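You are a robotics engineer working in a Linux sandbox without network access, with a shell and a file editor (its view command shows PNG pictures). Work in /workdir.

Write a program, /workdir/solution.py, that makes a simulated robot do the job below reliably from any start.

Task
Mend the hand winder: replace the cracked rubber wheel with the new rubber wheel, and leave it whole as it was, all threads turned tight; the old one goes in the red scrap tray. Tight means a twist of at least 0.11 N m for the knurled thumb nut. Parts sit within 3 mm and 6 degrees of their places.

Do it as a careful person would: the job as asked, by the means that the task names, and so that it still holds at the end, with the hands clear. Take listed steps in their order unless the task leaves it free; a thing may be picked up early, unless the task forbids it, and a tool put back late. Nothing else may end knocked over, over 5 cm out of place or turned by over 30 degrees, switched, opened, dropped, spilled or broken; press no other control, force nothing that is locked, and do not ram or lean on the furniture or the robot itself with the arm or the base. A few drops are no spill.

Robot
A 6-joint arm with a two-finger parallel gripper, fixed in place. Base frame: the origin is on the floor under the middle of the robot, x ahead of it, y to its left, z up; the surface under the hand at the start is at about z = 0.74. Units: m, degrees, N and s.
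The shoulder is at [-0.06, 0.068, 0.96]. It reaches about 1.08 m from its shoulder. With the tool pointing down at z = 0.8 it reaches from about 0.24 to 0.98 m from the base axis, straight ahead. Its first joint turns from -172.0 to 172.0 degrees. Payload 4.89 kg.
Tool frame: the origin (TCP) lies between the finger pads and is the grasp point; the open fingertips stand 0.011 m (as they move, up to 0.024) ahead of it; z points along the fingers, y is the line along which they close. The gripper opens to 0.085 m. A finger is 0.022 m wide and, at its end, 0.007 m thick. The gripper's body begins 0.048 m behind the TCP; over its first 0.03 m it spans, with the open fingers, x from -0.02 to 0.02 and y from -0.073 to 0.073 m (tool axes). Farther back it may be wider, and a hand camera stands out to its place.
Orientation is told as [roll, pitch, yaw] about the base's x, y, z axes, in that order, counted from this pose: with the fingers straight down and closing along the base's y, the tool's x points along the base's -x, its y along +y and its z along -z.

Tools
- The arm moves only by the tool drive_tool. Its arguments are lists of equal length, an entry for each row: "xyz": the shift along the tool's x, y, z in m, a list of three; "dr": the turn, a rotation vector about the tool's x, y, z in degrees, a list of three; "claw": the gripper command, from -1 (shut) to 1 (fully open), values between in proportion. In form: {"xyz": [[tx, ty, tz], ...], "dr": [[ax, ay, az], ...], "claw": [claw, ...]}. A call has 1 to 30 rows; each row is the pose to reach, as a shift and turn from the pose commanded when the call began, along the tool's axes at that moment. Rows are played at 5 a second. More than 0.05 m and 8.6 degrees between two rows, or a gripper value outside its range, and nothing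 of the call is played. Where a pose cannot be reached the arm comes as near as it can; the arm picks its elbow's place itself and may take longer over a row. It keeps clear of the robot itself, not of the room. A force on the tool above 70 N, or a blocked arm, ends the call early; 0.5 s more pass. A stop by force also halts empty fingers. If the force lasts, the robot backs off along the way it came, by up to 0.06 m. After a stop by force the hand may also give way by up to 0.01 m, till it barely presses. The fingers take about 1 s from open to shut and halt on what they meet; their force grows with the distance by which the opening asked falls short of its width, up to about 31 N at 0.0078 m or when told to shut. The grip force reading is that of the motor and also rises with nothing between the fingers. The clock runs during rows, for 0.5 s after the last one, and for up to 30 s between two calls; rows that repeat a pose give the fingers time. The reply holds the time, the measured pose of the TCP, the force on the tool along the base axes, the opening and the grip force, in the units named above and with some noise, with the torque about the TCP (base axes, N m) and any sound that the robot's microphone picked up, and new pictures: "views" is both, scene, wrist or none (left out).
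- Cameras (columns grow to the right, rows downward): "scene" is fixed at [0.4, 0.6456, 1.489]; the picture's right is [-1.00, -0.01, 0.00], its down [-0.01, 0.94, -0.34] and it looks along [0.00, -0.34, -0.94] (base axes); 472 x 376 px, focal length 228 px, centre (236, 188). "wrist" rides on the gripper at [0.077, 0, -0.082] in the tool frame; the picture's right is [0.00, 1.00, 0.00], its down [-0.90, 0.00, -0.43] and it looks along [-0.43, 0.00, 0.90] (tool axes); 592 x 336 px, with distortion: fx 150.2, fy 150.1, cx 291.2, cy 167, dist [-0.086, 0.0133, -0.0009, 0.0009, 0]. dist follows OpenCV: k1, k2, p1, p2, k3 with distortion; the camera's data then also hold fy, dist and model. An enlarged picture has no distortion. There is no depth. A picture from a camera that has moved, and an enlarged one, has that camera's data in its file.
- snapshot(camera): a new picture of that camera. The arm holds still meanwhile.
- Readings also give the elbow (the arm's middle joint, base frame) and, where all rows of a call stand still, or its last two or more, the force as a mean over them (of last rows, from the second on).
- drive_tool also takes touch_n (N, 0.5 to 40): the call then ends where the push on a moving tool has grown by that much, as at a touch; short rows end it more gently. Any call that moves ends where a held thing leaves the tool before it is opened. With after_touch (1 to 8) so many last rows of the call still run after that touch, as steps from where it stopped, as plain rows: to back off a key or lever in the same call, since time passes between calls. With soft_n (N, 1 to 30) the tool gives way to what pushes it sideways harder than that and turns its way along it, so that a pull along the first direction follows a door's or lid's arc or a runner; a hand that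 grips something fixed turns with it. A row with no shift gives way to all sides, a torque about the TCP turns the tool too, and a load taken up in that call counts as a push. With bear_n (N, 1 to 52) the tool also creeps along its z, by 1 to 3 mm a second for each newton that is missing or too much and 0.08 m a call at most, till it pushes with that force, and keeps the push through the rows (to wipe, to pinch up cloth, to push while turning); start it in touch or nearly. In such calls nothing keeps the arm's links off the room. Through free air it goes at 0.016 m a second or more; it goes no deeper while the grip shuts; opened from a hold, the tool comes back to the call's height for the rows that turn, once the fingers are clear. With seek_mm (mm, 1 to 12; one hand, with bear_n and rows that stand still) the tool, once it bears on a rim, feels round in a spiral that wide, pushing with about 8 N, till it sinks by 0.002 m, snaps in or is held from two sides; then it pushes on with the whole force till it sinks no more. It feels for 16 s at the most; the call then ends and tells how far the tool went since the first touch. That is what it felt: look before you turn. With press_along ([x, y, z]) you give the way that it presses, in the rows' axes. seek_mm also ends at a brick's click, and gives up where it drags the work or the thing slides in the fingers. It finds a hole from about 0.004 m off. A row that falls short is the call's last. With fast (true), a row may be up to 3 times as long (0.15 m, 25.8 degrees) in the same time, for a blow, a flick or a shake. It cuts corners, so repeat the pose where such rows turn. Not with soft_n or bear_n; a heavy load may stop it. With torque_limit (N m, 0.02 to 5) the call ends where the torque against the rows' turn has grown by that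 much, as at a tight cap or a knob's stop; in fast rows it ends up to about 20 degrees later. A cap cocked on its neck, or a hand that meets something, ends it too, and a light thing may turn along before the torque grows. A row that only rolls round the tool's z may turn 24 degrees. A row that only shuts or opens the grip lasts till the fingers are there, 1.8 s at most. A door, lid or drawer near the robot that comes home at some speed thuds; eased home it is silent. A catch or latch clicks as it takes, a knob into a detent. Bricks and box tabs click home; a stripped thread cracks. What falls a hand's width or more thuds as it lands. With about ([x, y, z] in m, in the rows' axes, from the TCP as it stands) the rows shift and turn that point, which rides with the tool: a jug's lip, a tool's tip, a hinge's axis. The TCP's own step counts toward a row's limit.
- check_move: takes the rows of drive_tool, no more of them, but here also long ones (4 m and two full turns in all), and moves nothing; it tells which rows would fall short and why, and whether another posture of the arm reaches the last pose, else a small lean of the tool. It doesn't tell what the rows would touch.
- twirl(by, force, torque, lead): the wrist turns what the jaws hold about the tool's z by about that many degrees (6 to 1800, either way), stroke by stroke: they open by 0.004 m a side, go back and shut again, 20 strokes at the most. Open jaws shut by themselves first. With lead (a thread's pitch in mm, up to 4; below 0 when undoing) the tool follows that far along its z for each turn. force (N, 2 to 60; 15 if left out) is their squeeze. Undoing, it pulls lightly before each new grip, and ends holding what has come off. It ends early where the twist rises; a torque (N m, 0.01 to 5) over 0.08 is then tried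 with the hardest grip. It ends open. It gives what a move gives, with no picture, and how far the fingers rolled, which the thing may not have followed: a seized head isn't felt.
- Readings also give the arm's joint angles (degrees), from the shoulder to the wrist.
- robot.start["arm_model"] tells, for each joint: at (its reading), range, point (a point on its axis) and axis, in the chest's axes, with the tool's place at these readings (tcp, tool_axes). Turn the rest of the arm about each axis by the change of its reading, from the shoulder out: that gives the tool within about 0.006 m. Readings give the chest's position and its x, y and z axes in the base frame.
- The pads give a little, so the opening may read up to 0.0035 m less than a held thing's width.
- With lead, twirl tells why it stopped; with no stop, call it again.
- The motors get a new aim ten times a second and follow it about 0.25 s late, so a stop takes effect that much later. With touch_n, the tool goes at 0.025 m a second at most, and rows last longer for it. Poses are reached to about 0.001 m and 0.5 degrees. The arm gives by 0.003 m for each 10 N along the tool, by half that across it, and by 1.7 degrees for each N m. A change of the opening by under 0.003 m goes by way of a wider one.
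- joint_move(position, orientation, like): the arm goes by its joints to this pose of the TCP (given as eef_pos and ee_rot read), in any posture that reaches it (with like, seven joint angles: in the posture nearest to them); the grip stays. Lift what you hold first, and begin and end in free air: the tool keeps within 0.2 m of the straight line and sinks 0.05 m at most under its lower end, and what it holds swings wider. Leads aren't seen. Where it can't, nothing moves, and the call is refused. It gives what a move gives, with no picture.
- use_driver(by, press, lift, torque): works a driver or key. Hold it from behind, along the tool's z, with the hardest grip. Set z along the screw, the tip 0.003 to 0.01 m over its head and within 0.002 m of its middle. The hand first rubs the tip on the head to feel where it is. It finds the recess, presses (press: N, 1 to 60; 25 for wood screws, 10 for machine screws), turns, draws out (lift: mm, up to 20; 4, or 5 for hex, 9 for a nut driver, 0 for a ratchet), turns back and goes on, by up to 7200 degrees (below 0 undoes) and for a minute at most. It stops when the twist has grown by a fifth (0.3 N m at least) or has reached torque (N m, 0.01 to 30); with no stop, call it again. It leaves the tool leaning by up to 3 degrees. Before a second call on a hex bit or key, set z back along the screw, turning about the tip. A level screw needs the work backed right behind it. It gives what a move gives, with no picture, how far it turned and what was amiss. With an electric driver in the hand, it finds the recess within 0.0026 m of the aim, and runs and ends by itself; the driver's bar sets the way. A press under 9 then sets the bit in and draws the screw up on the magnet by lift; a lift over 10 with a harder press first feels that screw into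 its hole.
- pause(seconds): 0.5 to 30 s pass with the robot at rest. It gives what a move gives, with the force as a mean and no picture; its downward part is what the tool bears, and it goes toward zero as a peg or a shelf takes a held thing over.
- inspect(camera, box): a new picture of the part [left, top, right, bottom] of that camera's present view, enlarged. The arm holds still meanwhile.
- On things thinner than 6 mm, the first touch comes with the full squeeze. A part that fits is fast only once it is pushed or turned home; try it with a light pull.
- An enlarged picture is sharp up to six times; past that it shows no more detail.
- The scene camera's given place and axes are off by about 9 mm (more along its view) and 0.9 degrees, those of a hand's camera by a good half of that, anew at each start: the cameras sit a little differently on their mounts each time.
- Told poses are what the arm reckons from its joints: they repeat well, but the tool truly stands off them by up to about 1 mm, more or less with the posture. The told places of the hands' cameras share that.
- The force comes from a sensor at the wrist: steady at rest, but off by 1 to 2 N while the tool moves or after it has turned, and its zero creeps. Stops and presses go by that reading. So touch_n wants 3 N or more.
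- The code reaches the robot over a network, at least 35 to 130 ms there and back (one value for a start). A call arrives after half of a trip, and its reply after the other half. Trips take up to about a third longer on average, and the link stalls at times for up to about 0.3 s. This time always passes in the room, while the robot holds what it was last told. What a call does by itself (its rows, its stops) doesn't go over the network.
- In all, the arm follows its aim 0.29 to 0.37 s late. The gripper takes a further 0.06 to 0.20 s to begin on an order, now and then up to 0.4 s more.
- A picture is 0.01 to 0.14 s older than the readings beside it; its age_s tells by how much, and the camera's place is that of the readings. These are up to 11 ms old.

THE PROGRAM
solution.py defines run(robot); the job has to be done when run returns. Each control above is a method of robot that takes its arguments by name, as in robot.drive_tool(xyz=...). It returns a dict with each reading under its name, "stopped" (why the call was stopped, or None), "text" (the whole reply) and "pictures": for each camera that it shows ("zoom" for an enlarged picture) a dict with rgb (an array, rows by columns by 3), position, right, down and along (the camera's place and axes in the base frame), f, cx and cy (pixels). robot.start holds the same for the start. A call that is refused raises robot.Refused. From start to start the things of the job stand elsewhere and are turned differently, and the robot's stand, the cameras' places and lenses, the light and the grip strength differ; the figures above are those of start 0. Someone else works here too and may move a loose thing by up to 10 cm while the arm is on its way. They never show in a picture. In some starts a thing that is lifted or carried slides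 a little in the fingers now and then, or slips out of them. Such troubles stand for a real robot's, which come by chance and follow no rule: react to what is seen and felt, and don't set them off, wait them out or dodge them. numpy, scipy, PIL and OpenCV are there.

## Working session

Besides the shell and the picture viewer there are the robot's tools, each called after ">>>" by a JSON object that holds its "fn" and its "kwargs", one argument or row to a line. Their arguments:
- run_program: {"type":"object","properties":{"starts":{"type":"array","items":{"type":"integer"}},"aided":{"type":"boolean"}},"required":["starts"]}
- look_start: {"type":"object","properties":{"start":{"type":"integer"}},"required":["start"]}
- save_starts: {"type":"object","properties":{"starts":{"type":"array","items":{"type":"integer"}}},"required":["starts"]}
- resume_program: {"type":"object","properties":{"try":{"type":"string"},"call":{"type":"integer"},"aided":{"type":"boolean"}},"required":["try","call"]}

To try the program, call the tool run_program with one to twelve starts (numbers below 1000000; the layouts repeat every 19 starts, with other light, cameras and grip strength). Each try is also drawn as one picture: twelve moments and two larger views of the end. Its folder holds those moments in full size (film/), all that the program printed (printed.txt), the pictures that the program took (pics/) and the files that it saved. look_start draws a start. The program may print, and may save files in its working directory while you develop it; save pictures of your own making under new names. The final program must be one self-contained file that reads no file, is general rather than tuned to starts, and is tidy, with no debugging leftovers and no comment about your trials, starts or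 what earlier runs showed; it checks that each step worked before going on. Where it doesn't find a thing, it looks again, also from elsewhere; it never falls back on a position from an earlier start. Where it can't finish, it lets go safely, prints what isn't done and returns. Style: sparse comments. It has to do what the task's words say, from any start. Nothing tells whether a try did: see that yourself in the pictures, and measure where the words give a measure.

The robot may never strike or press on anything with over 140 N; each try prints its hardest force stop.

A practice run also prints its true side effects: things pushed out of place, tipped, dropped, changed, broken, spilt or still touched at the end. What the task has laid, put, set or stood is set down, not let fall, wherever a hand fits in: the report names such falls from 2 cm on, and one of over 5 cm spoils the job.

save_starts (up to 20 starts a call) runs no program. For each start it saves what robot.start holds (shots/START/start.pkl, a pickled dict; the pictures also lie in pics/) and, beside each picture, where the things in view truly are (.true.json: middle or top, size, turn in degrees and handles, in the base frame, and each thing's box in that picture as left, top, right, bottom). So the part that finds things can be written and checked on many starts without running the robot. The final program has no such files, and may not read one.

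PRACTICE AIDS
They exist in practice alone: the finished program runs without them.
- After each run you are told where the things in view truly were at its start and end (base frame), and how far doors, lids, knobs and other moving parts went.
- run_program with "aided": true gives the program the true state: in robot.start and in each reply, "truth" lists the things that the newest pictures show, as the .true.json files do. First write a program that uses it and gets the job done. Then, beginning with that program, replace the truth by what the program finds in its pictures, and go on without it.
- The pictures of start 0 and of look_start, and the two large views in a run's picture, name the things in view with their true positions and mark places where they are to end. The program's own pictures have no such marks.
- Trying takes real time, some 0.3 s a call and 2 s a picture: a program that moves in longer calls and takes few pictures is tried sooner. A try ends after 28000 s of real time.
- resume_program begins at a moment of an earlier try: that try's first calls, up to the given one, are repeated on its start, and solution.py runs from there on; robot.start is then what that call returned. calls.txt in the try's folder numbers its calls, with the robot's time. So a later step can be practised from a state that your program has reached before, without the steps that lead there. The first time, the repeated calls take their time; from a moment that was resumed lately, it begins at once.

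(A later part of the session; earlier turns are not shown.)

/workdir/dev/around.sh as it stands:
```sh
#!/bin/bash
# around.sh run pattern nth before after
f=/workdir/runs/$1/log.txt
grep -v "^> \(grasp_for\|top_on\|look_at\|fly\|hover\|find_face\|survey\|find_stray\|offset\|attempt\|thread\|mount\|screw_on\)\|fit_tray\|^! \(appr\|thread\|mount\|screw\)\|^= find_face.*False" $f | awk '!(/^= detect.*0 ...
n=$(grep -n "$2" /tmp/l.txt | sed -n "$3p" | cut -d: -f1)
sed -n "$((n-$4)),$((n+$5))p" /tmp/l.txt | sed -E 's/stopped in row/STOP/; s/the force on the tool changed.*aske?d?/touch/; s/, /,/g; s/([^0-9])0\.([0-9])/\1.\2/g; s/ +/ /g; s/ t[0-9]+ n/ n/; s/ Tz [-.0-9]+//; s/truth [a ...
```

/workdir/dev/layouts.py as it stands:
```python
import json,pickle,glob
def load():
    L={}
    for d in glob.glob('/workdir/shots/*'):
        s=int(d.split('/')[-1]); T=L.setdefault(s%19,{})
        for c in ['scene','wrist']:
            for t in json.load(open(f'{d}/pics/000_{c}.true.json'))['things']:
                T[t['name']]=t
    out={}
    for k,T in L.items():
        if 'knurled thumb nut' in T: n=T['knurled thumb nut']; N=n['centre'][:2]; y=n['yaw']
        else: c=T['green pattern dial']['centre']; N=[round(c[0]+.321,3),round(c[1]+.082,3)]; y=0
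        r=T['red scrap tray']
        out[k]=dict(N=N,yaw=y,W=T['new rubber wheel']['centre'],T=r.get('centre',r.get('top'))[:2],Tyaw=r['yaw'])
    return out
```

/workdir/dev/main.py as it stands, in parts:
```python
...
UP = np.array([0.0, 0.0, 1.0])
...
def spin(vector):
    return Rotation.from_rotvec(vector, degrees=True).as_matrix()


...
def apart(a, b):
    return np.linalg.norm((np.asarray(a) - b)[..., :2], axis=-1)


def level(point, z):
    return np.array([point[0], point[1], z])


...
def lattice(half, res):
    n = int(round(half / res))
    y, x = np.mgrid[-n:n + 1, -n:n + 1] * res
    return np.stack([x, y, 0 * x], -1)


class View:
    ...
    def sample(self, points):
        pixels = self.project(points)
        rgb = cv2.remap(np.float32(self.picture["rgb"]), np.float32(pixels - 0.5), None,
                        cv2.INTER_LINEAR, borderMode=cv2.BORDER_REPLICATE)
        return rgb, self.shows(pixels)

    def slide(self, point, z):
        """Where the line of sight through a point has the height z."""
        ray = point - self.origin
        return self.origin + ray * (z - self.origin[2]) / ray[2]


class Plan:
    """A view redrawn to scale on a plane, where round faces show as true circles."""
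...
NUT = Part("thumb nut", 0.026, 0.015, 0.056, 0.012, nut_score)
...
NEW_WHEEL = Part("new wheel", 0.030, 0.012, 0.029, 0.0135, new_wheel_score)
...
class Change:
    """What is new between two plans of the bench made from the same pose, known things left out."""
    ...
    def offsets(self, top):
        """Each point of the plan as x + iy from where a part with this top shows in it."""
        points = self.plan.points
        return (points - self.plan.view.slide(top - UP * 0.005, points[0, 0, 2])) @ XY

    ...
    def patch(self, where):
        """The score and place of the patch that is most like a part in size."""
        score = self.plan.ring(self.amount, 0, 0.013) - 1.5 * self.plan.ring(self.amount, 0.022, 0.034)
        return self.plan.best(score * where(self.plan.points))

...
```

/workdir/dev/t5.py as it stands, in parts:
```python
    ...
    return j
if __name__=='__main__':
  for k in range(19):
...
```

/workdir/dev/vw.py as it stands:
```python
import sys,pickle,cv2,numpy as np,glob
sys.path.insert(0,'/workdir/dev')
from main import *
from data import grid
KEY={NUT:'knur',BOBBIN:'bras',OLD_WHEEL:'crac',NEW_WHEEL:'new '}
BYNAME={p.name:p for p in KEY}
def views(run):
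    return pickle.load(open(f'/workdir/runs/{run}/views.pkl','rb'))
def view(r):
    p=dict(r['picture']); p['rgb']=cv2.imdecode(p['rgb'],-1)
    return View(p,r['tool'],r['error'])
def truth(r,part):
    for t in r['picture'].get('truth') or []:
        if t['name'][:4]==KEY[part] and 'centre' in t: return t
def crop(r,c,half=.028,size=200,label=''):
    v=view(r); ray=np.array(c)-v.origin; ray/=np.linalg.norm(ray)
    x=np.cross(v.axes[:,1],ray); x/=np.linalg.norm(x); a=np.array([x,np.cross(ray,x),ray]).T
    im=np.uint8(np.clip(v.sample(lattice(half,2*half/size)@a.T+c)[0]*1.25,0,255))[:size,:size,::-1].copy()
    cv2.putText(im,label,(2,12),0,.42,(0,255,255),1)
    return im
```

```bash
cd /workdir && python dev/drops.py 021 | grep "^69\|^77\|^53\|^81\|^45"; F='^fresh\|^> surv\|^> change\|^ #.*w [.0-9]* $\|^> appr\|look_at\|^> recov\|^> search\|^> pick\|find_face\|^! pick\|find_patch'; bash dev/around.sh 021_start77 "DROP bobbin" 2 0 140 | grep -v "$F" | head -32; echo ...; bash dev/around.sh 021_start53 "DROP cracked" 2 0 200 | grep -v "$F" | head -30
```

```text
45 cra#139 41,-43,155>21,-63,15 T90 | cra#252 -25,-164,55>-9,-130,15 T90 | bob#492 1,-0,152>-7,-14,35 T0 | bob#552 -53,-213,56>-48,-176,6 T0 | thu#586 -0,-1,92>4,-23,25 T90 | thu#633 -42,-132,55>-27,-122,7 T180 right 5
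53 thu#109 -59,-101,55>-60,-100,7 T0 | *cra#139 0,-1,82>0,0,23 T0 | cra#151 16,-43,92>31,-72,15 T90 right 0
DROP bobbin
 #177 n14 [.7174,-.3329,.8314] [-.2,-.1,-89.5] F [-.5,.0,.4] w .0429 the held thing left the tool 
 bin [.69,-.357,.758] tilt 0 yaw -116.0
! hover([.7171,-.333,.7402],-89.51) Retry('the bobbin left the fingers')
= detect(view180,bobbin,[.7171,-.333,.781],.022,.00025) -> (.2253,[.7005,-.3387,.781])
= detect(view180,bobbin,[.7171,-.333,.786],.022,.00025) -> (.222,[.6988,-.3419,.786])
= detect(view180,bobbin,[.7171,-.333,.793],.022,.00025) -> (.2208,[.6994,-.3379,.793])
= detect(view180,bobbin,[.7171,-.333,.801],.022,.00025) -> (.2235,[.6954,-.3349,.801])
= detect(view186,bobbin,[.7174,-.3329,.7519],.125,.0006) -> (.9112,[.6949,-.3582,.7519])
= grasp_for(bobbin,[.6908,-.3562,.7639],(0,14,-14)) -> (11.56,0,.032)
= detect(view190,bobbin,[.6908,-.3562,.7639],.045,.0004) -> (.9348,[.6905,-.3561,.7639])
 #191 n17 [.6911,-.3558,.7838] [-.1,.1,11.4] F [-.3,.6,.7] w .0316 {5} STOP 17: touch 
= detect(view199,bobbin,[.6905,-.3561,.7519],.125,.0006) -> (.921,[.6948,-.358,.7519])
= grasp_for(bobbin,[.6907,-.356,.7639],(0,14,-14)) -> (-168.4,0,.032)
= detect(view204,bobbin,[.6907,-.356,.7639],.045,.0004) -> (.9314,[.6892,-.3559,.7639])
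 #205 n16 [.6894,-.3561,.7835] [.0,.2,-168.5] F [-.2,.4,.0] w .0324 {5} STOP 16: touch 
= detect(view214,bobbin,[.6892,-.3559,.7519],.125,.0006) -> (.9187,[.6947,-.3579,.7519])
= grasp_for(bobbin,[.6906,-.3559,.7639],(0,14,-14)) -> (11.57,-14,.032)
 #218 n3 [.6691,-.3608,.8523] [-.1,-13.8,11.5] F [-.2,.2,.0] w .0316 {8} 
= detect(view219,bobbin,[.6906,-.3559,.7639],.045,.0004) -> (.9326,[.6908,-.356,.7639])
 #220 n17 [.6865,-.357,.7846] [-.1,-13.8,11.5] F [-.1,-.1,.8] w .0316 {5} STOP 17: touch 
= detect(view229,bobbin,[.6908,-.356,.7519],.125,.0006) -> (.9214,[.6947,-.3578,.7519])
= grasp_for(bobbin,[.6905,-.3557,.7639],(0,14,-14)) -> (-168.4,14,.032)
 #234 n3 [.6686,-.3609,.852] [.3,13.9,-168.3] F [-.2,-.4,.3] w .0324 {8} 
= detect(view235,bobbin,[.6905,-.3557,.7639],.045,.0004) -> (.8492,[.6892,-.3561,.7639])
 #236 n17 [.6841,-.3575,.7845] [-.1,13.7,-168.5] F [.2,.1,.6] w .0324 {5} STOP 17: touch 
= detect(view246,bobbin,[.6892,-.3561,.7519],.125,.0006) -> (.902,[.695,-.3582,.7519])
= grasp_for(bobbin,[.6909,-.3562,.7639],(0,14,-14)) -> (11.56,0,.032)
= detect(view250,bobbin,[.6909,-.3562,.7639],.045,.0004) -> (.94,[.6905,-.3561,.7639])
 #251 n16 [.6902,-.3566,.7838] [-.2,.3,11.5] F [-.3,.3,1.2] w .0321 {5} STOP 16: touch 
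= detect(view259,bobbin,[.6905,-.3561,.7519],.125,.0006) -> (.9114,[.695,-.358,.7519])
= grasp_for(bobbin,[.6908,-.356,.7639],(0,14,-14)) -> (-168.4,0,.032)
...Traceback (most recent call last):
  File "/workdir/dev/drops.py", line 13, in <module>
    name=l[5:] if l[0]=='D' else re.search(r"Retry\('the (.*) left",L[i+1]+L[i+2]+L[i+3]+L[i+4])[1]
                                 ~~~~~~~~~~~~~~~~~~~~~~~~~~~~~~~~~~~~~~~~~~~~~~~~~~~~~~~~~~~~~~~^^^
TypeError: 'NoneType' object is not subscriptable
sed: -e expression #1, char 6: invalid usage of line address 0
```

```bash
cd /workdir && cat > dev/t9.py <<'E'
from vw import *
V=views('021_start77')
sp=np.array([.7171,-.3335,.74]); ax=spin(UP*-90)
ims=[]
for k,z in ((190,.021),(204,.021),(186,.021)):
    v=view(V[k]); pts=lattice(.07,.0003)@ax.T+sp+ax@[.035,-.01,z]
    im=np.uint8(np.clip(255*(v.sample(pts)[0]/255)**.6,0,255))[...,::-1].copy()
    f=lambda u,w:(int((u-.035+.07)/.0003),int((w+.01+.07)/.0003))
    for u,w,r in ((0,0,.015),(.066,.014,.015),(.063,-.025,.01)): cv2.circle(im,f(u,w),int(r/.0003),(0,255,0),1)
    for u in np.arange(-.03,.11,.01):
        for w in np.arange(-.07,.06,.01): cv2.circle(im,f(u,w),1,(0,255,255),-1)
    ims.append(im[::-1])
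cv2.imwrite('/workdir/v/a.png',np.hstack(ims))
E
cd dev; python t9.py; cd ..; F='^fresh\|^> surv\|^> change\|^ #.*w [.0-9]* $\|^> appr\|^> recov\|^> pick\|find_face\|^! pick\|find_patch';  bash dev/around.sh 021_start53 "DROP cracked" 1 0 200 | grep -v "$F" | head -24; grep -n "left the tool" runs/021_start62/log.txt | cut -c1-100
```

```text
DROP cracked wheel
 #151 n3 [.55,.6741,.8318] [.1,-.1,59.6] F [-1.0,-1.7,1.1] w .0428 the held thing left the tool 
 eel [.565,.645,.755] tilt 90 yaw 64.0
! hover([.6658,.5815,.9089],78.83) Retry('the cracked wheel left the fingers')
! scrap(cracked wheel) Retry('the cracked wheel left the fingers')
> search(cracked wheel,[.55,.6741,.8318])
= patch() -> (.387,[.2128,.9236,.7499])
= patch() -> (.387,[.2128,.9236,.7499])
> scrap(cracked wheel)
= grasp_for(cracked wheel,[.2141,.9218,.7519],(0,14,-14)) -> (1.5,-14,.044)
 #243 n12 [.1609,.9076,.8725] [.2,.0,1.4] F [-.7,.0,.2] w .0437 {8} ['out of reach'] 
! hover([.1621,.9205,.9605],1.5) Retry('the hand was stopped on its way')
! scrap(cracked wheel) Retry('the hand was stopped on its way')
> search(cracked wheel,[.2141,.9218,.7519])
= detect(view260,cracked wheel,[.4141,1.1218,.7519],.125,.0006) -> (.5776,[.4941,1.1284,.7519])
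> scrap(cracked wheel)
= grasp_for(cracked wheel,[.4941,1.1284,.7519],(0,14,-14)) -> (206,0,.044)
 #266 n20 [.3689,.802,1.0459] [-.1,.1,-154.1] F [.4,.7,-.3] w .044 {8} ['out of reach'] 
! hover([.4941,1.1284,.9639],206) Retry('the hand was stopped on its way')
! scrap(cracked wheel) Retry('the hand was stopped on its way')
> search(cracked wheel,[.4941,1.1284,.7519])
= detect(view274,cracked wheel,[.4941,1.1284,.7519],.125,.0006) -> (.5365,[.4943,1.1301,.7519])
= patch() -> (.4071,[.7645,.9284,.7499])
= patch() -> (.4071,[.7645,.9284,.7499])
168:   #115 t202 n6 [0.5492, 0.5456, 0.8064] [0.1, -0.2, 177.7] F [-0.4, -2.6, -4.2] Tz 0.22 w 0.042
217:   #139 t239 n7 [0.4851, 0.6168, 0.8257] [-0.1, 0.1, -179.3] F [-0.4, 0.2, -0.1] Tz -0.03 w 0.04
333:   #183 t318 n16 [0.4642, 0.5945, 0.8925] [0.1, -0.2, 178.9] F [-0.2, -0.7, 0.5] Tz -0.01 w 0.04
413:   #215 t377 n10 [0.4987, 0.5882, 0.8924] [0.2, 0.0, 1.1] F [0.3, 0.2, -0.4] Tz 0.02 w 0.0425  t
503:   #260 t424 n6 [0.5232, 0.4616, 0.8003] [0.2, -0.1, 69.6] F [0.3, 0.2, 0.2] Tz -0.02 w 0.0425  
580:   #290 t468 n9 [0.5887, 0.5254, 0.7955] [0.0, -0.3, -179.2] F [-0.3, 0.6, -0.4] Tz 0.01 w 0.042
```

View /workdir/v/a.png

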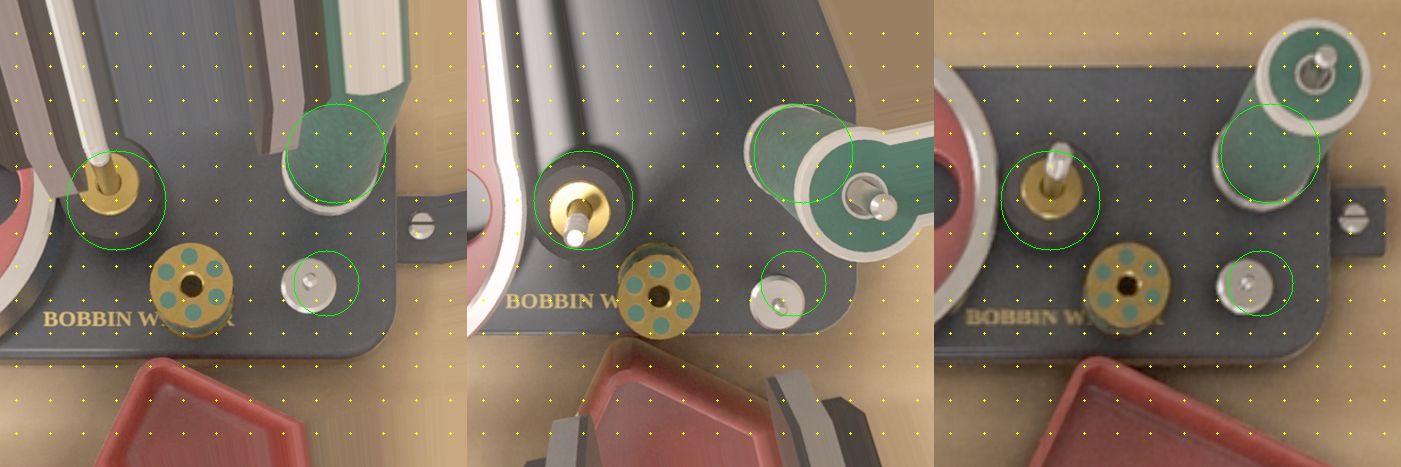

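```bash
cd /workdir && cat > dev/t10.py <<'E'
from vw import *
import re
def cases():
    for d in sorted(glob.glob('/workdir/runs/0[12][05690-9]_start*/views.pkl')):
        run=d.split('/')[-2]
        if int(run[:3])<15: continue
        V=views(run); S=[k for k,r in V.items() if r['what']=='survey']
        if len(S)<2: continue
        P=lambda k: Plan(view(V[k]),V[k]['near'],.36,.0015)
        before=P(S[0]); w0=truth(V[S[0]],NEW_WHEEL); n0=truth(V[S[0]],NUT)
        if not w0 or not n0: continue
        sp=level(n0['centre'],.74); done=set()
        for k in S[1:]:
            T={p:truth(V[k],p) for p in KEY}
            for p,t in T.items():
                if t and 30<t['tilt']<150 and (p,tuple(np.round(t['centre'],2))) not in done:
                    done.add((p,tuple(np.round(t['centre'],2))))
                    known=[sp+UP*.029,sp+UP*.056,np.array(w0['centre'])+UP*.006]+[np.array(o['centre'])+UP*.006 for q,o in T.items() if o and q is not p and apart(o['centre'],sp)>.01]
                    yield run,k,p,np.array(t['centre']),t,before,P(k),known
if __name__=='__main__':
    tiles=[]
    for run,k,p,c,t,before,now,known in cases():
        ch=Change(before,now,known); d=abs(ch.offsets(c+UP*.005))
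        s,at=ch.patch(lambda q:d<.012); f,fat=ch.patch(lambda q:(d>.03)&(d<.2))
        e=apart(at,now.view.slide(c,at[2]))
        print(run,k,p.name[:3],t['tilt'],'true %.2f err %.0f false %.2f'%(s,e*1e3,f))
        if s<.6:
            j,i=np.unravel_index(d.argmin(),d.shape); w=np.s_[max(j-30,0):j+30,max(i-30,0):i+30]
            f=lambda a:cv2.resize(np.uint8(np.clip(a[w],0,255)),(150,150))
            tiles.append(np.vstack([f(np.exp(before.log)[...,::-1]*1.3),f(np.exp(now.log)[...,::-1]*1.3),f(np.dstack([ch.amount*255]*3))]))
    cv2.imwrite('/workdir/v/a.png',np.hstack(tiles))
E
cd dev; python t10.py
```

```text
015_start69 126 thu 90 true 0.71 err 2 false 0.16
015_start69 288 thu 90 true 0.80 err 1 false 0.18
015_start69 427 thu 90 true 0.73 err 3 false 0.55
015_start76 149 bob 90 true 0.58 err 2 false 0.18
015_start78 228 thu 90 true 0.83 err 5 false 0.21
015_start78 273 thu 90 true 0.85 err 3 false 0.14
015_start78 441 thu 90 true 0.76 err 1 false 0.18
015_start83 232 bob 90 true 0.68 err 2 false 0.27
015_start87 144 bob 90 true 0.67 err 1 false 0.13
015_start93 330 bob 90 true 0.66 err 1 false 0.32
016_start73 161 bob 90 true 0.67 err 3 false 0.29
019_start63 159 bob 90 true 0.90 err 3 false 0.20
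019_start63 253 bob 90 true 0.00 err 427 false 0.39
019_start63 390 cra 90 true 0.32 err 11 false 0.38
019_start69 126 thu 136 true 0.74 err 4 false 0.30
019_start73 141 thu 90 true 0.81 err 1 false 0.19
019_start74 146 thu 90 true 0.69 err 4 false 0.33
019_start74 241 thu 90 true 0.83 err 5 false 0.24
019_start74 390 new 56 true 0.65 err 3 false 0.44
019_start75 129 thu 90 true 0.76 err 0 false 0.20
019_start81 259 new 90 true 0.70 err 3 false 0.18
019_start81 892 new 90 true 0.64 err 4 false 0.16
020_start44 355 thu 90 true 0.70 err 2 false 0.18
020_start48 120 thu 31 true 0.87 err 1 false 0.15
020_start50 135 bob 90 true 0.00 err 783 false 0.28
020_start53 149 cra 143 true 0.37 err 3 false 0.12
020_start63 134 bob 90 true 0.68 err 6 false 0.18
020_start63 186 new 90 true 0.70 err 2 false 0.39
020_start63 228 new 129 true 0.14 err 11 false 0.45
020_start63 264 new 90 true 0.41 err 5 false 0.45
020_start65 148 cra 90 true 0.89 err 1 false 0.24
020_start67 213 new 56 true 0.52 err 4 false 0.18
020_start69 149 cra 90 true 0.83 err 2 false 0.16
020_start69 203 cra 90 true 0.00 err 413 false 0.46
020_start69 262 cra 90 true 0.00 err 380 false 0.56
020_start69 411 cra 90 true 0.15 err 9 false 0.42
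020_start77 178 bob 90 true 0.73 err 1 false 0.22
020_start81 194 new 90 true 0.35 err 7 false 0.15
021_start45 144 cra 90 true 0.51 err 5 false 0.25
021_start45 258 cra 90 true 0.43 err 1 false 0.20
021_start45 594 thu 90 true 0.72 err 2 false 0.32
021_start51 119 thu 90 true 0.80 err 2 false 0.08
021_start53 157 cra 90 true 0.21 err 6 false 0.15
021_start62 266 bob 145 true 0.73 err 6 false 0.35
021_start63 192 cra 121 true 0.76 err 1 false 0.33
021_start63 236 cra 112 true 0.61 err 1 false 0.61
021_start63 362 cra 90 true 0.70 err 1 false 0.47
021_start63 407 cra 90 true 0.70 err 1 false 0.52
021_start81 194 new 127 true 0.07 err 6 false 0.23
```

View /workdir/v/a.png

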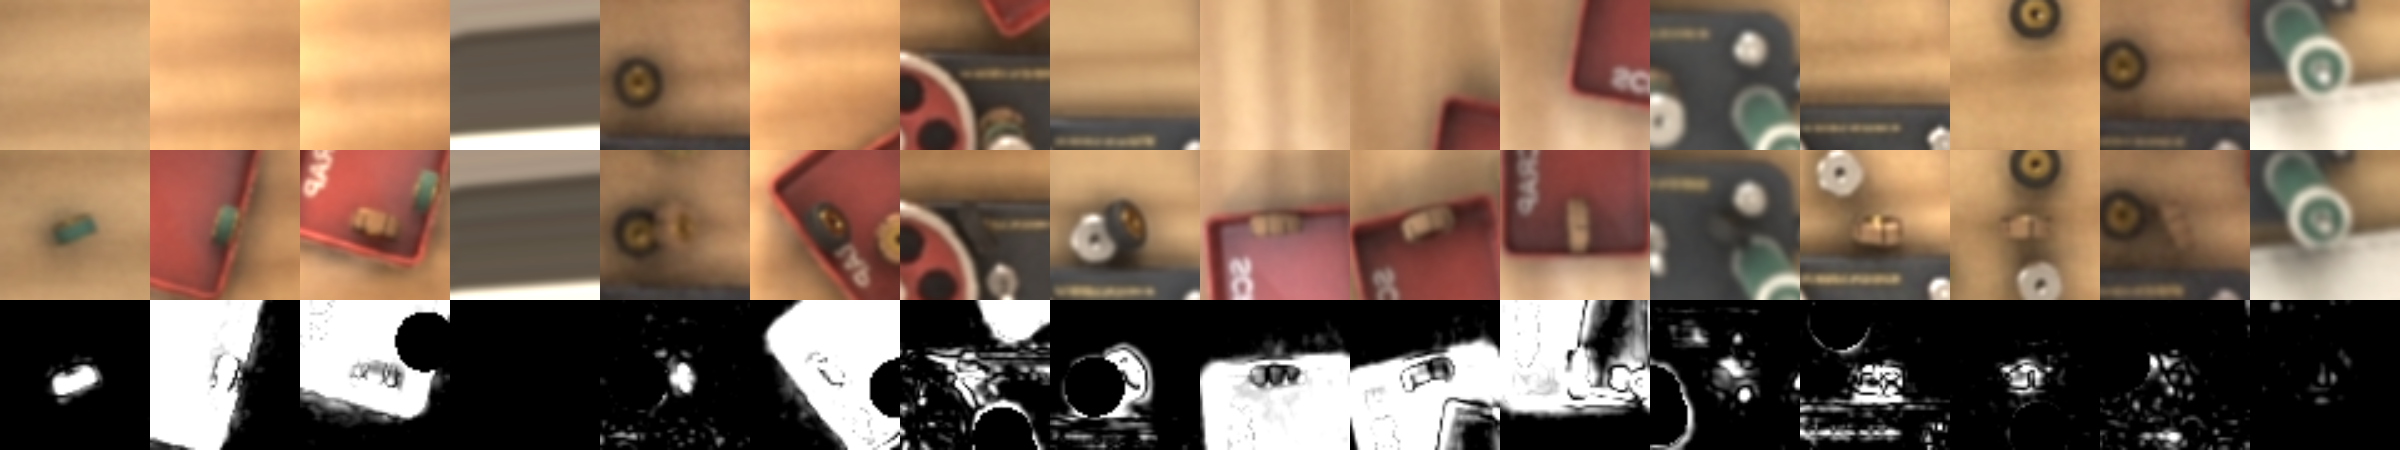

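```bash
cd /workdir; wc -l dev/main.py dev/tail.py; sed -n 1,420p dev/main.py
```

```text
 1215 dev/main.py
  122 dev/tail.py
 1337 total
"""Mends the hand winder: nut, bobbin and cracked wheel come off, new wheel, bobbin and nut go on."""
from collections import namedtuple
from functools import partial
from itertools import product

import cv2
import numpy as np
from scipy import ndimage
from scipy.optimize import least_squares
from scipy.signal import fftconvolve
from scipy.spatial.transform import Rotation

UP = np.array([0.0, 0.0, 1.0])
XY = np.array([1, 1j, 0])
FLAT = np.eye(3)
HAND_DOWN = np.diag([-1.0, 1.0, -1.0])
FULL_OPENING = 0.085
FINGERTIP = 0.024
ROUGH_TABLE = 0.74

# Heights over the table.
CRANK_TOP = 0.028
SPINDLE_TIP = 0.052
GLIDE = 0.055
HOVER = 0.112
OVERVIEW = 0.34

REACH_ALOFT = 0.80
LEANS = (0, 14, -14)
TIPPING_LEANS = (-35, 45)

CRANK_TO_SPINDLE = 0.065
PITCH = 0.001
TIGHT = 0.15
SURE = 0.55


class Unfinished(Exception):
    """The job cannot go on."""


class Retry(Exception):
    """A step went wrong in a way that another attempt can mend."""


def wrap(degrees):
    return (degrees + 180) % 360 - 180


def spin(vector):
    return Rotation.from_rotvec(vector, degrees=True).as_matrix()


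def spin_of(matrix):
    return Rotation.from_matrix(matrix).as_rotvec(degrees=True)


def hand_axes(yaw, lean):
    return spin(UP * yaw) @ spin([0, lean, 0]) @ HAND_DOWN


def bearing(vector):
    return np.degrees(np.arctan2(vector[1], vector[0]))


def apart(a, b):
    return np.linalg.norm((np.asarray(a) - b)[..., :2], axis=-1)


def level(point, z):
    return np.array([point[0], point[1], z])


def ramp(value, zero, one):
    return np.clip((value - zero) / (one - zero), 0, 1)


def lattice(half, res):
    n = int(round(half / res))
    y, x = np.mgrid[-n:n + 1, -n:n + 1] * res
    return np.stack([x, y, 0 * x], -1)


class View:
    """A picture with its camera's place and lens."""

    def __init__(self, picture, tool=FLAT, error=np.zeros(6)):
        self.picture, self.tool = picture, tool
        self.origin = picture["position"] + tool @ error[:3]
        self.axes = spin(tool @ error[3:]) @ np.array([picture[k] for k in ("right", "down", "along")]).T
        self.size = np.array(picture["rgb"].shape[1::-1])

    def corrected(self, error):
        return View(self.picture, self.tool, error)

    def project(self, points):
        lens = self.picture
        local = (points - self.origin) @ self.axes
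        depth = np.maximum(local[..., 2], 1e-4)
        x, y = local[..., 0] / depth, local[..., 1] / depth
        if lens.get("dist") is not None:
            k1, k2, p1, p2, k3 = lens["dist"]
            r = x * x + y * y
            gain = 1 + r * (k1 + r * (k2 + r * k3))
            x, y = (x * gain + 2 * p1 * x * y + p2 * (r + 2 * x * x),
                    y * gain + 2 * p2 * x * y + p1 * (r + 2 * y * y))
        pixels = np.stack([lens["cx"] + lens["f"] * x, lens["cy"] + lens.get("fy", lens["f"]) * y], -1)
        return np.clip(pixels, -1e4, 1e4)

    def shows(self, pixels):
        return ((pixels > 1) & (pixels < self.size - 1)).all(-1)

    def sample(self, points):
        pixels = self.project(points)
        rgb = cv2.remap(np.float32(self.picture["rgb"]), np.float32(pixels - 0.5), None,
                        cv2.INTER_LINEAR, borderMode=cv2.BORDER_REPLICATE)
        return rgb, self.shows(pixels)

    def slide(self, point, z):
        """Where the line of sight through a point has the height z."""
        ray = point - self.origin
        return self.origin + ray * (z - self.origin[2]) / ray[2]


class Plan:
    """A view redrawn to scale on a plane, where round faces show as true circles."""

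    def __init__(self, view, centre, half, res, axes=FLAT):
        self.points = lattice(half, res) @ axes.T + centre
        self.view, self.res = view, res
        rgb, self.seen = view.sample(self.points)
        blur = max(0.7, 0.0004 / res)
        self.log = np.log(cv2.GaussianBlur(rgb, (0, 0), blur) + 12)
        self.red, self.yellow = np.moveaxis(-np.diff(self.log), -1, 0)
        self.warm = self.red + self.yellow
        slope = blur * (cv2.Sobel(self.log, -1, 1, 0) + 1j * cv2.Sobel(self.log, -1, 0, 1))
        energy = (abs(slope) ** 2).sum(-1)
        self.busy = energy / (energy + 0.15)
        self.grain = (slope ** 2).sum(-1) / (energy + 0.15) * self.seen

    def ring(self, field, inner, outer, fold=0):
        """The mean of a field, or its fold-times repeating part, on a ring round each point."""
        x, y, _ = np.moveaxis(lattice(outer + self.res, self.res), -1, 0)
        r = np.hypot(x, y)
        kernel = np.clip(np.minimum(r - inner, outer - r) / self.res + 0.5, 0, 1)
        kernel /= kernel.sum()
        if fold:
            kernel = kernel * np.exp(-1j * fold * np.arctan2(y, x))
        return fftconvolve(field, kernel, "same")

    def edge(self, radius):
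        """How fully a circle round each point follows an edge, from 0 to 1."""
        return np.maximum(self.ring(self.grain, radius - self.res / 2, radius + self.res / 2, 2).real, 0)

    def best(self, score):
        score = np.where(self.seen, score, 0)
        j, i = np.unravel_index(score.argmax(), score.shape)
        near = np.s_[max(j - 5, 0):j + 6, max(i - 5, 0):i + 6]
        weight = np.maximum(score[near] - 0.8 * score[j, i], 0)[..., None] + 1e-9
        return score[j, i], (self.points[near] * weight).sum((0, 1)) / weight.sum()


def redness(plan):
    return ramp(plan.red - np.maximum(plan.yellow, 0), 0.1, 0.3) * plan.seen


def blueness(plan):
    return ramp(plan.warm, -0.15, -0.3) * plan.seen


def woodness(plan):
    likely = plan.seen & (plan.red > 0.08) & (plan.yellow > 0.2) & (plan.red < 1.3 * plan.yellow)
    if not likely.any():
        return likely
    hue = (plan.red + 1j * plan.yellow) / (np.median(plan.red[likely]) + 1j * np.median(plan.yellow[likely]))
    return plan.seen & (hue.real > 0.68) & (abs(hue.imag) < 0.22)


def crank_score(plan):
    red = np.exp(plan.log[..., 0]) * ramp(plan.red - np.maximum(plan.yellow, 0), 0, 0.6)
    holes = abs(plan.ring(red, 0.020, 0.033, 5)) / (plan.ring(red, 0.020, 0.033) + 2)
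    disc = plan.ring(redness(plan), 0.010, 0.042) - plan.ring(redness(plan), 0.046, 0.052)
    return ramp(holes, 0.1, 0.6) * ramp(disc, 0, 0.35) * np.sqrt(plan.edge(0.0435))


def nut_score(plan):
    plain = ramp(plan.ring(plan.busy, 0.0058, 0.0102), 0.6, 0.2)
    grey = ramp(abs(plan.ring(plan.warm, 0.005, 0.011) - 0.15), 0.55, 0.3)
    return np.sqrt(plan.edge(0.0130) * plan.edge(0.0035)) * plain * grey


def bobbin_score(plan):
    spread = np.sqrt(abs(plan.ring(plan.red ** 2, 0.007, 0.010) - plan.ring(plan.red, 0.007, 0.010) ** 2))
    windows = abs(plan.ring(plan.red, 0.007, 0.010, 6)) / (spread + 0.02)
    return 1.5 * windows * plan.edge(0.0125) ** 0.25


def hub_score(plan):
    return plan.edge(0.0089) * ramp(plan.edge(0.0034), -0.2, 0.5)


def new_wheel_score(plan):
    step = plan.ring(plan.log[..., 0], 0.0045, 0.008) - plan.ring(plan.log[..., 0], 0.0102, 0.0132)
    black = ramp(abs(plan.ring(plan.warm, 0.0105, 0.0132) - 0.1), 0.42, 0.25)
    return hub_score(plan) * ramp(step, 0.2, 0.5) * black


def old_wheel_score(plan):
    brown = ramp(plan.ring(plan.warm, 0.0105, 0.0132), 0.25, 0.42)
    return hub_score(plan) * brown * ramp(bobbin_score(plan), 0.6, 0.4)


# seat: its top over the table when in place; hold: the TCP over its top when gripped.
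Part = namedtuple("Part", "name width height seat hold score")
NUT = Part("thumb nut", 0.026, 0.015, 0.056, 0.012, nut_score)
BOBBIN = Part("bobbin", 0.025, 0.0117, 0.0408, 0.0135, bobbin_score)
OLD_WHEEL = Part("cracked wheel", 0.030, 0.012, 0.029, 0.0135, old_wheel_score)
NEW_WHEEL = Part("new wheel", 0.030, 0.012, 0.029, 0.0135, new_wheel_score)

Tray = namedtuple("Tray", "length width height colour")
SCRAP = Tray(0.110, 0.090, 0.024, redness)
SPARES = Tray(0.100, 0.085, 0.016, blueness)
TRAY_FLOOR = 0.004

Grasp = namedtuple("Grasp", "yaw lean opening")


def detect(view, part, near, half=0.03, res=0.0003, axes=FLAT, where=None):
    plan = Plan(view, near, half, res, axes)
    return plan.best(part.score(plan) * (where(plan.points) if where else 1))


def shows_boss(view, top):
    """Whether the nut lies with its underside up."""
    return Plan(view, top, 0.011, 0.0003).edge(0.0068).max() > 0.4


def tray_inset(tray, centre, yaw, points):
    """How far inside a tray's outline these points lie."""
    return ([tray.length / 2, tray.width / 2] - abs((points - centre) @ spin(UP * yaw))[..., :2]).min(-1)


def fit_tray(view, tray, near):
    plan = Plan(view, near + UP * tray.height / 2, 0.4, 0.003)
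    evidence = tray.colour(plan) - woodness(plan)
    offsets = lattice(tray.length * 0.7, plan.res)
    fits = []
    for yaw in range(0, 180, 4):
        kernel = np.clip(tray_inset(tray, 0, yaw, offsets) / plan.res + 0.5, 0, 1)
        score = fftconvolve(evidence, kernel / kernel.sum(), "same")
        fits.append((score.max(), yaw, plan.points.reshape(-1, 3)[score.argmax()]))
    score, yaw, centre = max(fits)
    return score, level(centre, near[2]), yaw


class Change:
    """What is new between two plans of the bench made from the same pose, known things left out."""

    def __init__(self, before, now, known):
        self.plan = now
        self.seen = ndimage.binary_erosion(now.seen & before.seen, iterations=4)
        shift = now.log - before.log
        shift -= np.median(shift[self.seen], 0)
        # Hue and sharp detail count, soft shadows don't.
        shade = shift.mean(-1)
        hue = np.linalg.norm(shift - shade[..., None], axis=-1)
        self.amount = ramp(hue + abs(shade - cv2.GaussianBlur(shade, (0, 0), 2.5)), 0.06, 0.25) * self.seen
        for top in known:
            self.amount[abs(self.offsets(top)) < 0.018] = 0

    def offsets(self, top):
        """Each point of the plan as x + iy from where a part with this top shows in it."""
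        points = self.plan.points
        return (points - self.plan.view.slide(top - UP * 0.005, points[0, 0, 2])) @ XY

    def rules_out(self, top):
        near = self.seen & (abs(self.offsets(top)) < 0.016)
        return near.any() and self.amount[near].mean() < 0.12

    def patch(self, where):
        """The score and place of the patch that is most like a part in size."""
        score = self.plan.ring(self.amount, 0, 0.013) - 1.5 * self.plan.ring(self.amount, 0.022, 0.034)
        return self.plan.best(score * where(self.plan.points))

    def lengthwise(self, top):
        """The bearing along which a part on its rim looks longest; None if it looks round."""
        offsets = self.offsets(top)
        weight = self.amount * (abs(offsets) < 0.018)
        stretch = (weight * offsets ** 2).sum() / ((weight * abs(offsets) ** 2).sum() + 1e-9)
        return np.degrees(np.angle(stretch)) / 2 if abs(stretch) > 0.08 else None


class Arm:
    """Moves the hand in base coordinates and keeps track of the commanded pose."""

    def __init__(self, robot):
        self.robot, self.reading = robot, robot.start
        self.base = np.add(robot.start["chest position"], robot.start["arm_model"]["point"][0])
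        self.aim = self.position, self.axes
        self.opening = FULL_OPENING
        self.lean = 0
        self.held, self.span = None, 0

    @property
    def position(self):
        return np.array(self.reading["eef_pos"])

    @property
    def axes(self):
        return Rotation.from_euler("xyz", self.reading["ee_rot"], degrees=True).as_matrix() @ HAND_DOWN

    @property
    def yaw(self):
        """The hand's yaw, counted on past 180 degrees as the wrist joint does."""
        joints = self.reading["joint angles"]
        rough = joints[0] - joints[-1]
        return rough + wrap(self.reading["ee_rot"][2] - rough)

    def play(self, shifts, turns, **options):
        """Plays rows in the tool's axes; false if they were cut short."""
        self.reading = self.robot.drive_tool(
            xyz=np.array(shifts, float).tolist(), dr=np.array(turns, float).tolist(),
            claw=[2 * self.opening / FULL_OPENING - 1] * len(shifts), **options)
        stop = self.reading["stopped"] or ""
        done = not stop and not any(key.startswith("out of reach") for key in self.reading)
        if done and "bear_n" not in options:
            self.aim = self.aim[0] + self.aim[1] @ shifts[-1], self.aim[1] @ spin(turns[-1])
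        else:
            self.aim = self.position, self.axes
        if self.held and ("left the tool" in stop or self.reading["width"] < self.span - 0.005):
            part, self.held = self.held, None
            raise Retry(f"the {part.name} left the fingers")
        return done

    def stay(self, rows=2, **options):
        return self.play(np.zeros((rows, 3)), np.zeros((rows, 3)), **options)

    def move(self, goal, yaw=None, step=0.025, altitude=None, **options):
        """Goes straight to a pose, or at the altitude given for each point; false if something stopped it."""
        start, first = self.aim[0], np.array([self.yaw, self.reading["ee_rot"][1]])
        swing = [self.yaw if yaw is None else yaw, self.lean] - first
        count = int(max(np.linalg.norm(goal - start) / step, np.linalg.norm(swing) / 7.5)) + 1
        for shares in np.array_split(np.r_[np.arange(1, count + 1) / count, 1], count // 22 + 1):
            points = start + np.outer(shares, goal - start)
            if altitude:
                points[:, 2] = altitude(points)
            origin, axes = self.aim
            turns = [spin_of(axes.T @ hand_axes(*(first + s * swing))) for s in shares]
            if not self.play((points - origin) @ axes, turns, **options):
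                return False
        # Rows are relative, so the reckoned aim is drawn toward the reading to keep it from drifting.
        origin, axes = self.aim
        self.aim = (origin + self.position) / 2, axes @ spin(spin_of(axes.T @ self.axes) / 2)
        return True

    def go(self, goal, yaw=None, **options):
        if not self.move(goal, yaw, **options):
            raise Retry("the hand was stopped on its way")

    def roll(self, yaw, goal=None, step=20, **options):
        """Turns the hand on the spot, then shifts it to a goal close by."""
        swing = self.yaw - yaw
        legs = int(abs(swing) // 178) + 1
        angles = np.linspace(0, swing / legs, int(abs(swing) / legs / step) + 2)[1:]
        for _ in range(legs):
            shift = 0 * UP if goal is None else (goal - self.aim[0]) @ self.aim[1]
            if not self.play([0 * UP] * len(angles) + [shift] * 2,
                             np.outer([*angles, angles[-1], angles[-1]], UP), **options):
                return False
        return True

    def open(self, opening):
        self.held, self.opening = None, opening
        self.stay()

    def grip(self, part, anyhow=False):
        """Grips a part by its rim or, if allowed, by its faces; the span shows that nothing else is caught."""
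        self.open(0 if anyhow else part.width - 0.009)
        self.stay(1)
        self.span = self.reading["width"]
        sizes, slack = ((part.width, part.height), 0.006) if anyhow else ((part.width,), 0.0035)
        if not any(size - slack < self.span < size + 0.0022 for size in sizes):
            raise Retry(f"the fingers missed the {part.name}")
        self.held = part

    def twist(self, readings):
        values = []
        for _ in range(readings):
            self.stay(1)
            values.append(self.reading["ft_torque"][2])
        return np.mean(values)


class Eyes:
    """Takes pictures, corrected for how the wrist camera really sits on its mount."""

    def __init__(self, robot, arm):
        self.robot, self.arm = robot, arm
        self.error = np.zeros(6)
        self.first = robot.start["pictures"]
        self.mount = (self.first["wrist"]["position"] - arm.position) @ View(self.first["wrist"]).axes
        self.slant = arm.axes.T @ View(self.first["wrist"]).axes

    def view(self, picture, camera):
        if camera != "wrist":
            return View(picture)
        # Placing the camera by the hand's own reading keeps sight and motion in one frame.
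        position = self.arm.position + View(picture).axes @ self.mount
        return View(dict(picture, position=position), self.arm.axes, self.error)

    def expected(self, camera):
        """The camera as it stands now, without taking a picture."""
        picture = dict(self.first[camera])
        if camera == "wrist":
            picture.update(zip(("right", "down", "along"), (self.arm.axes @ self.slant).T))
        return self.view(picture, camera)

    def wide(self, camera="wrist"):
        return self.view(self.robot.snapshot(camera=camera)["pictures"][camera], camera)
```

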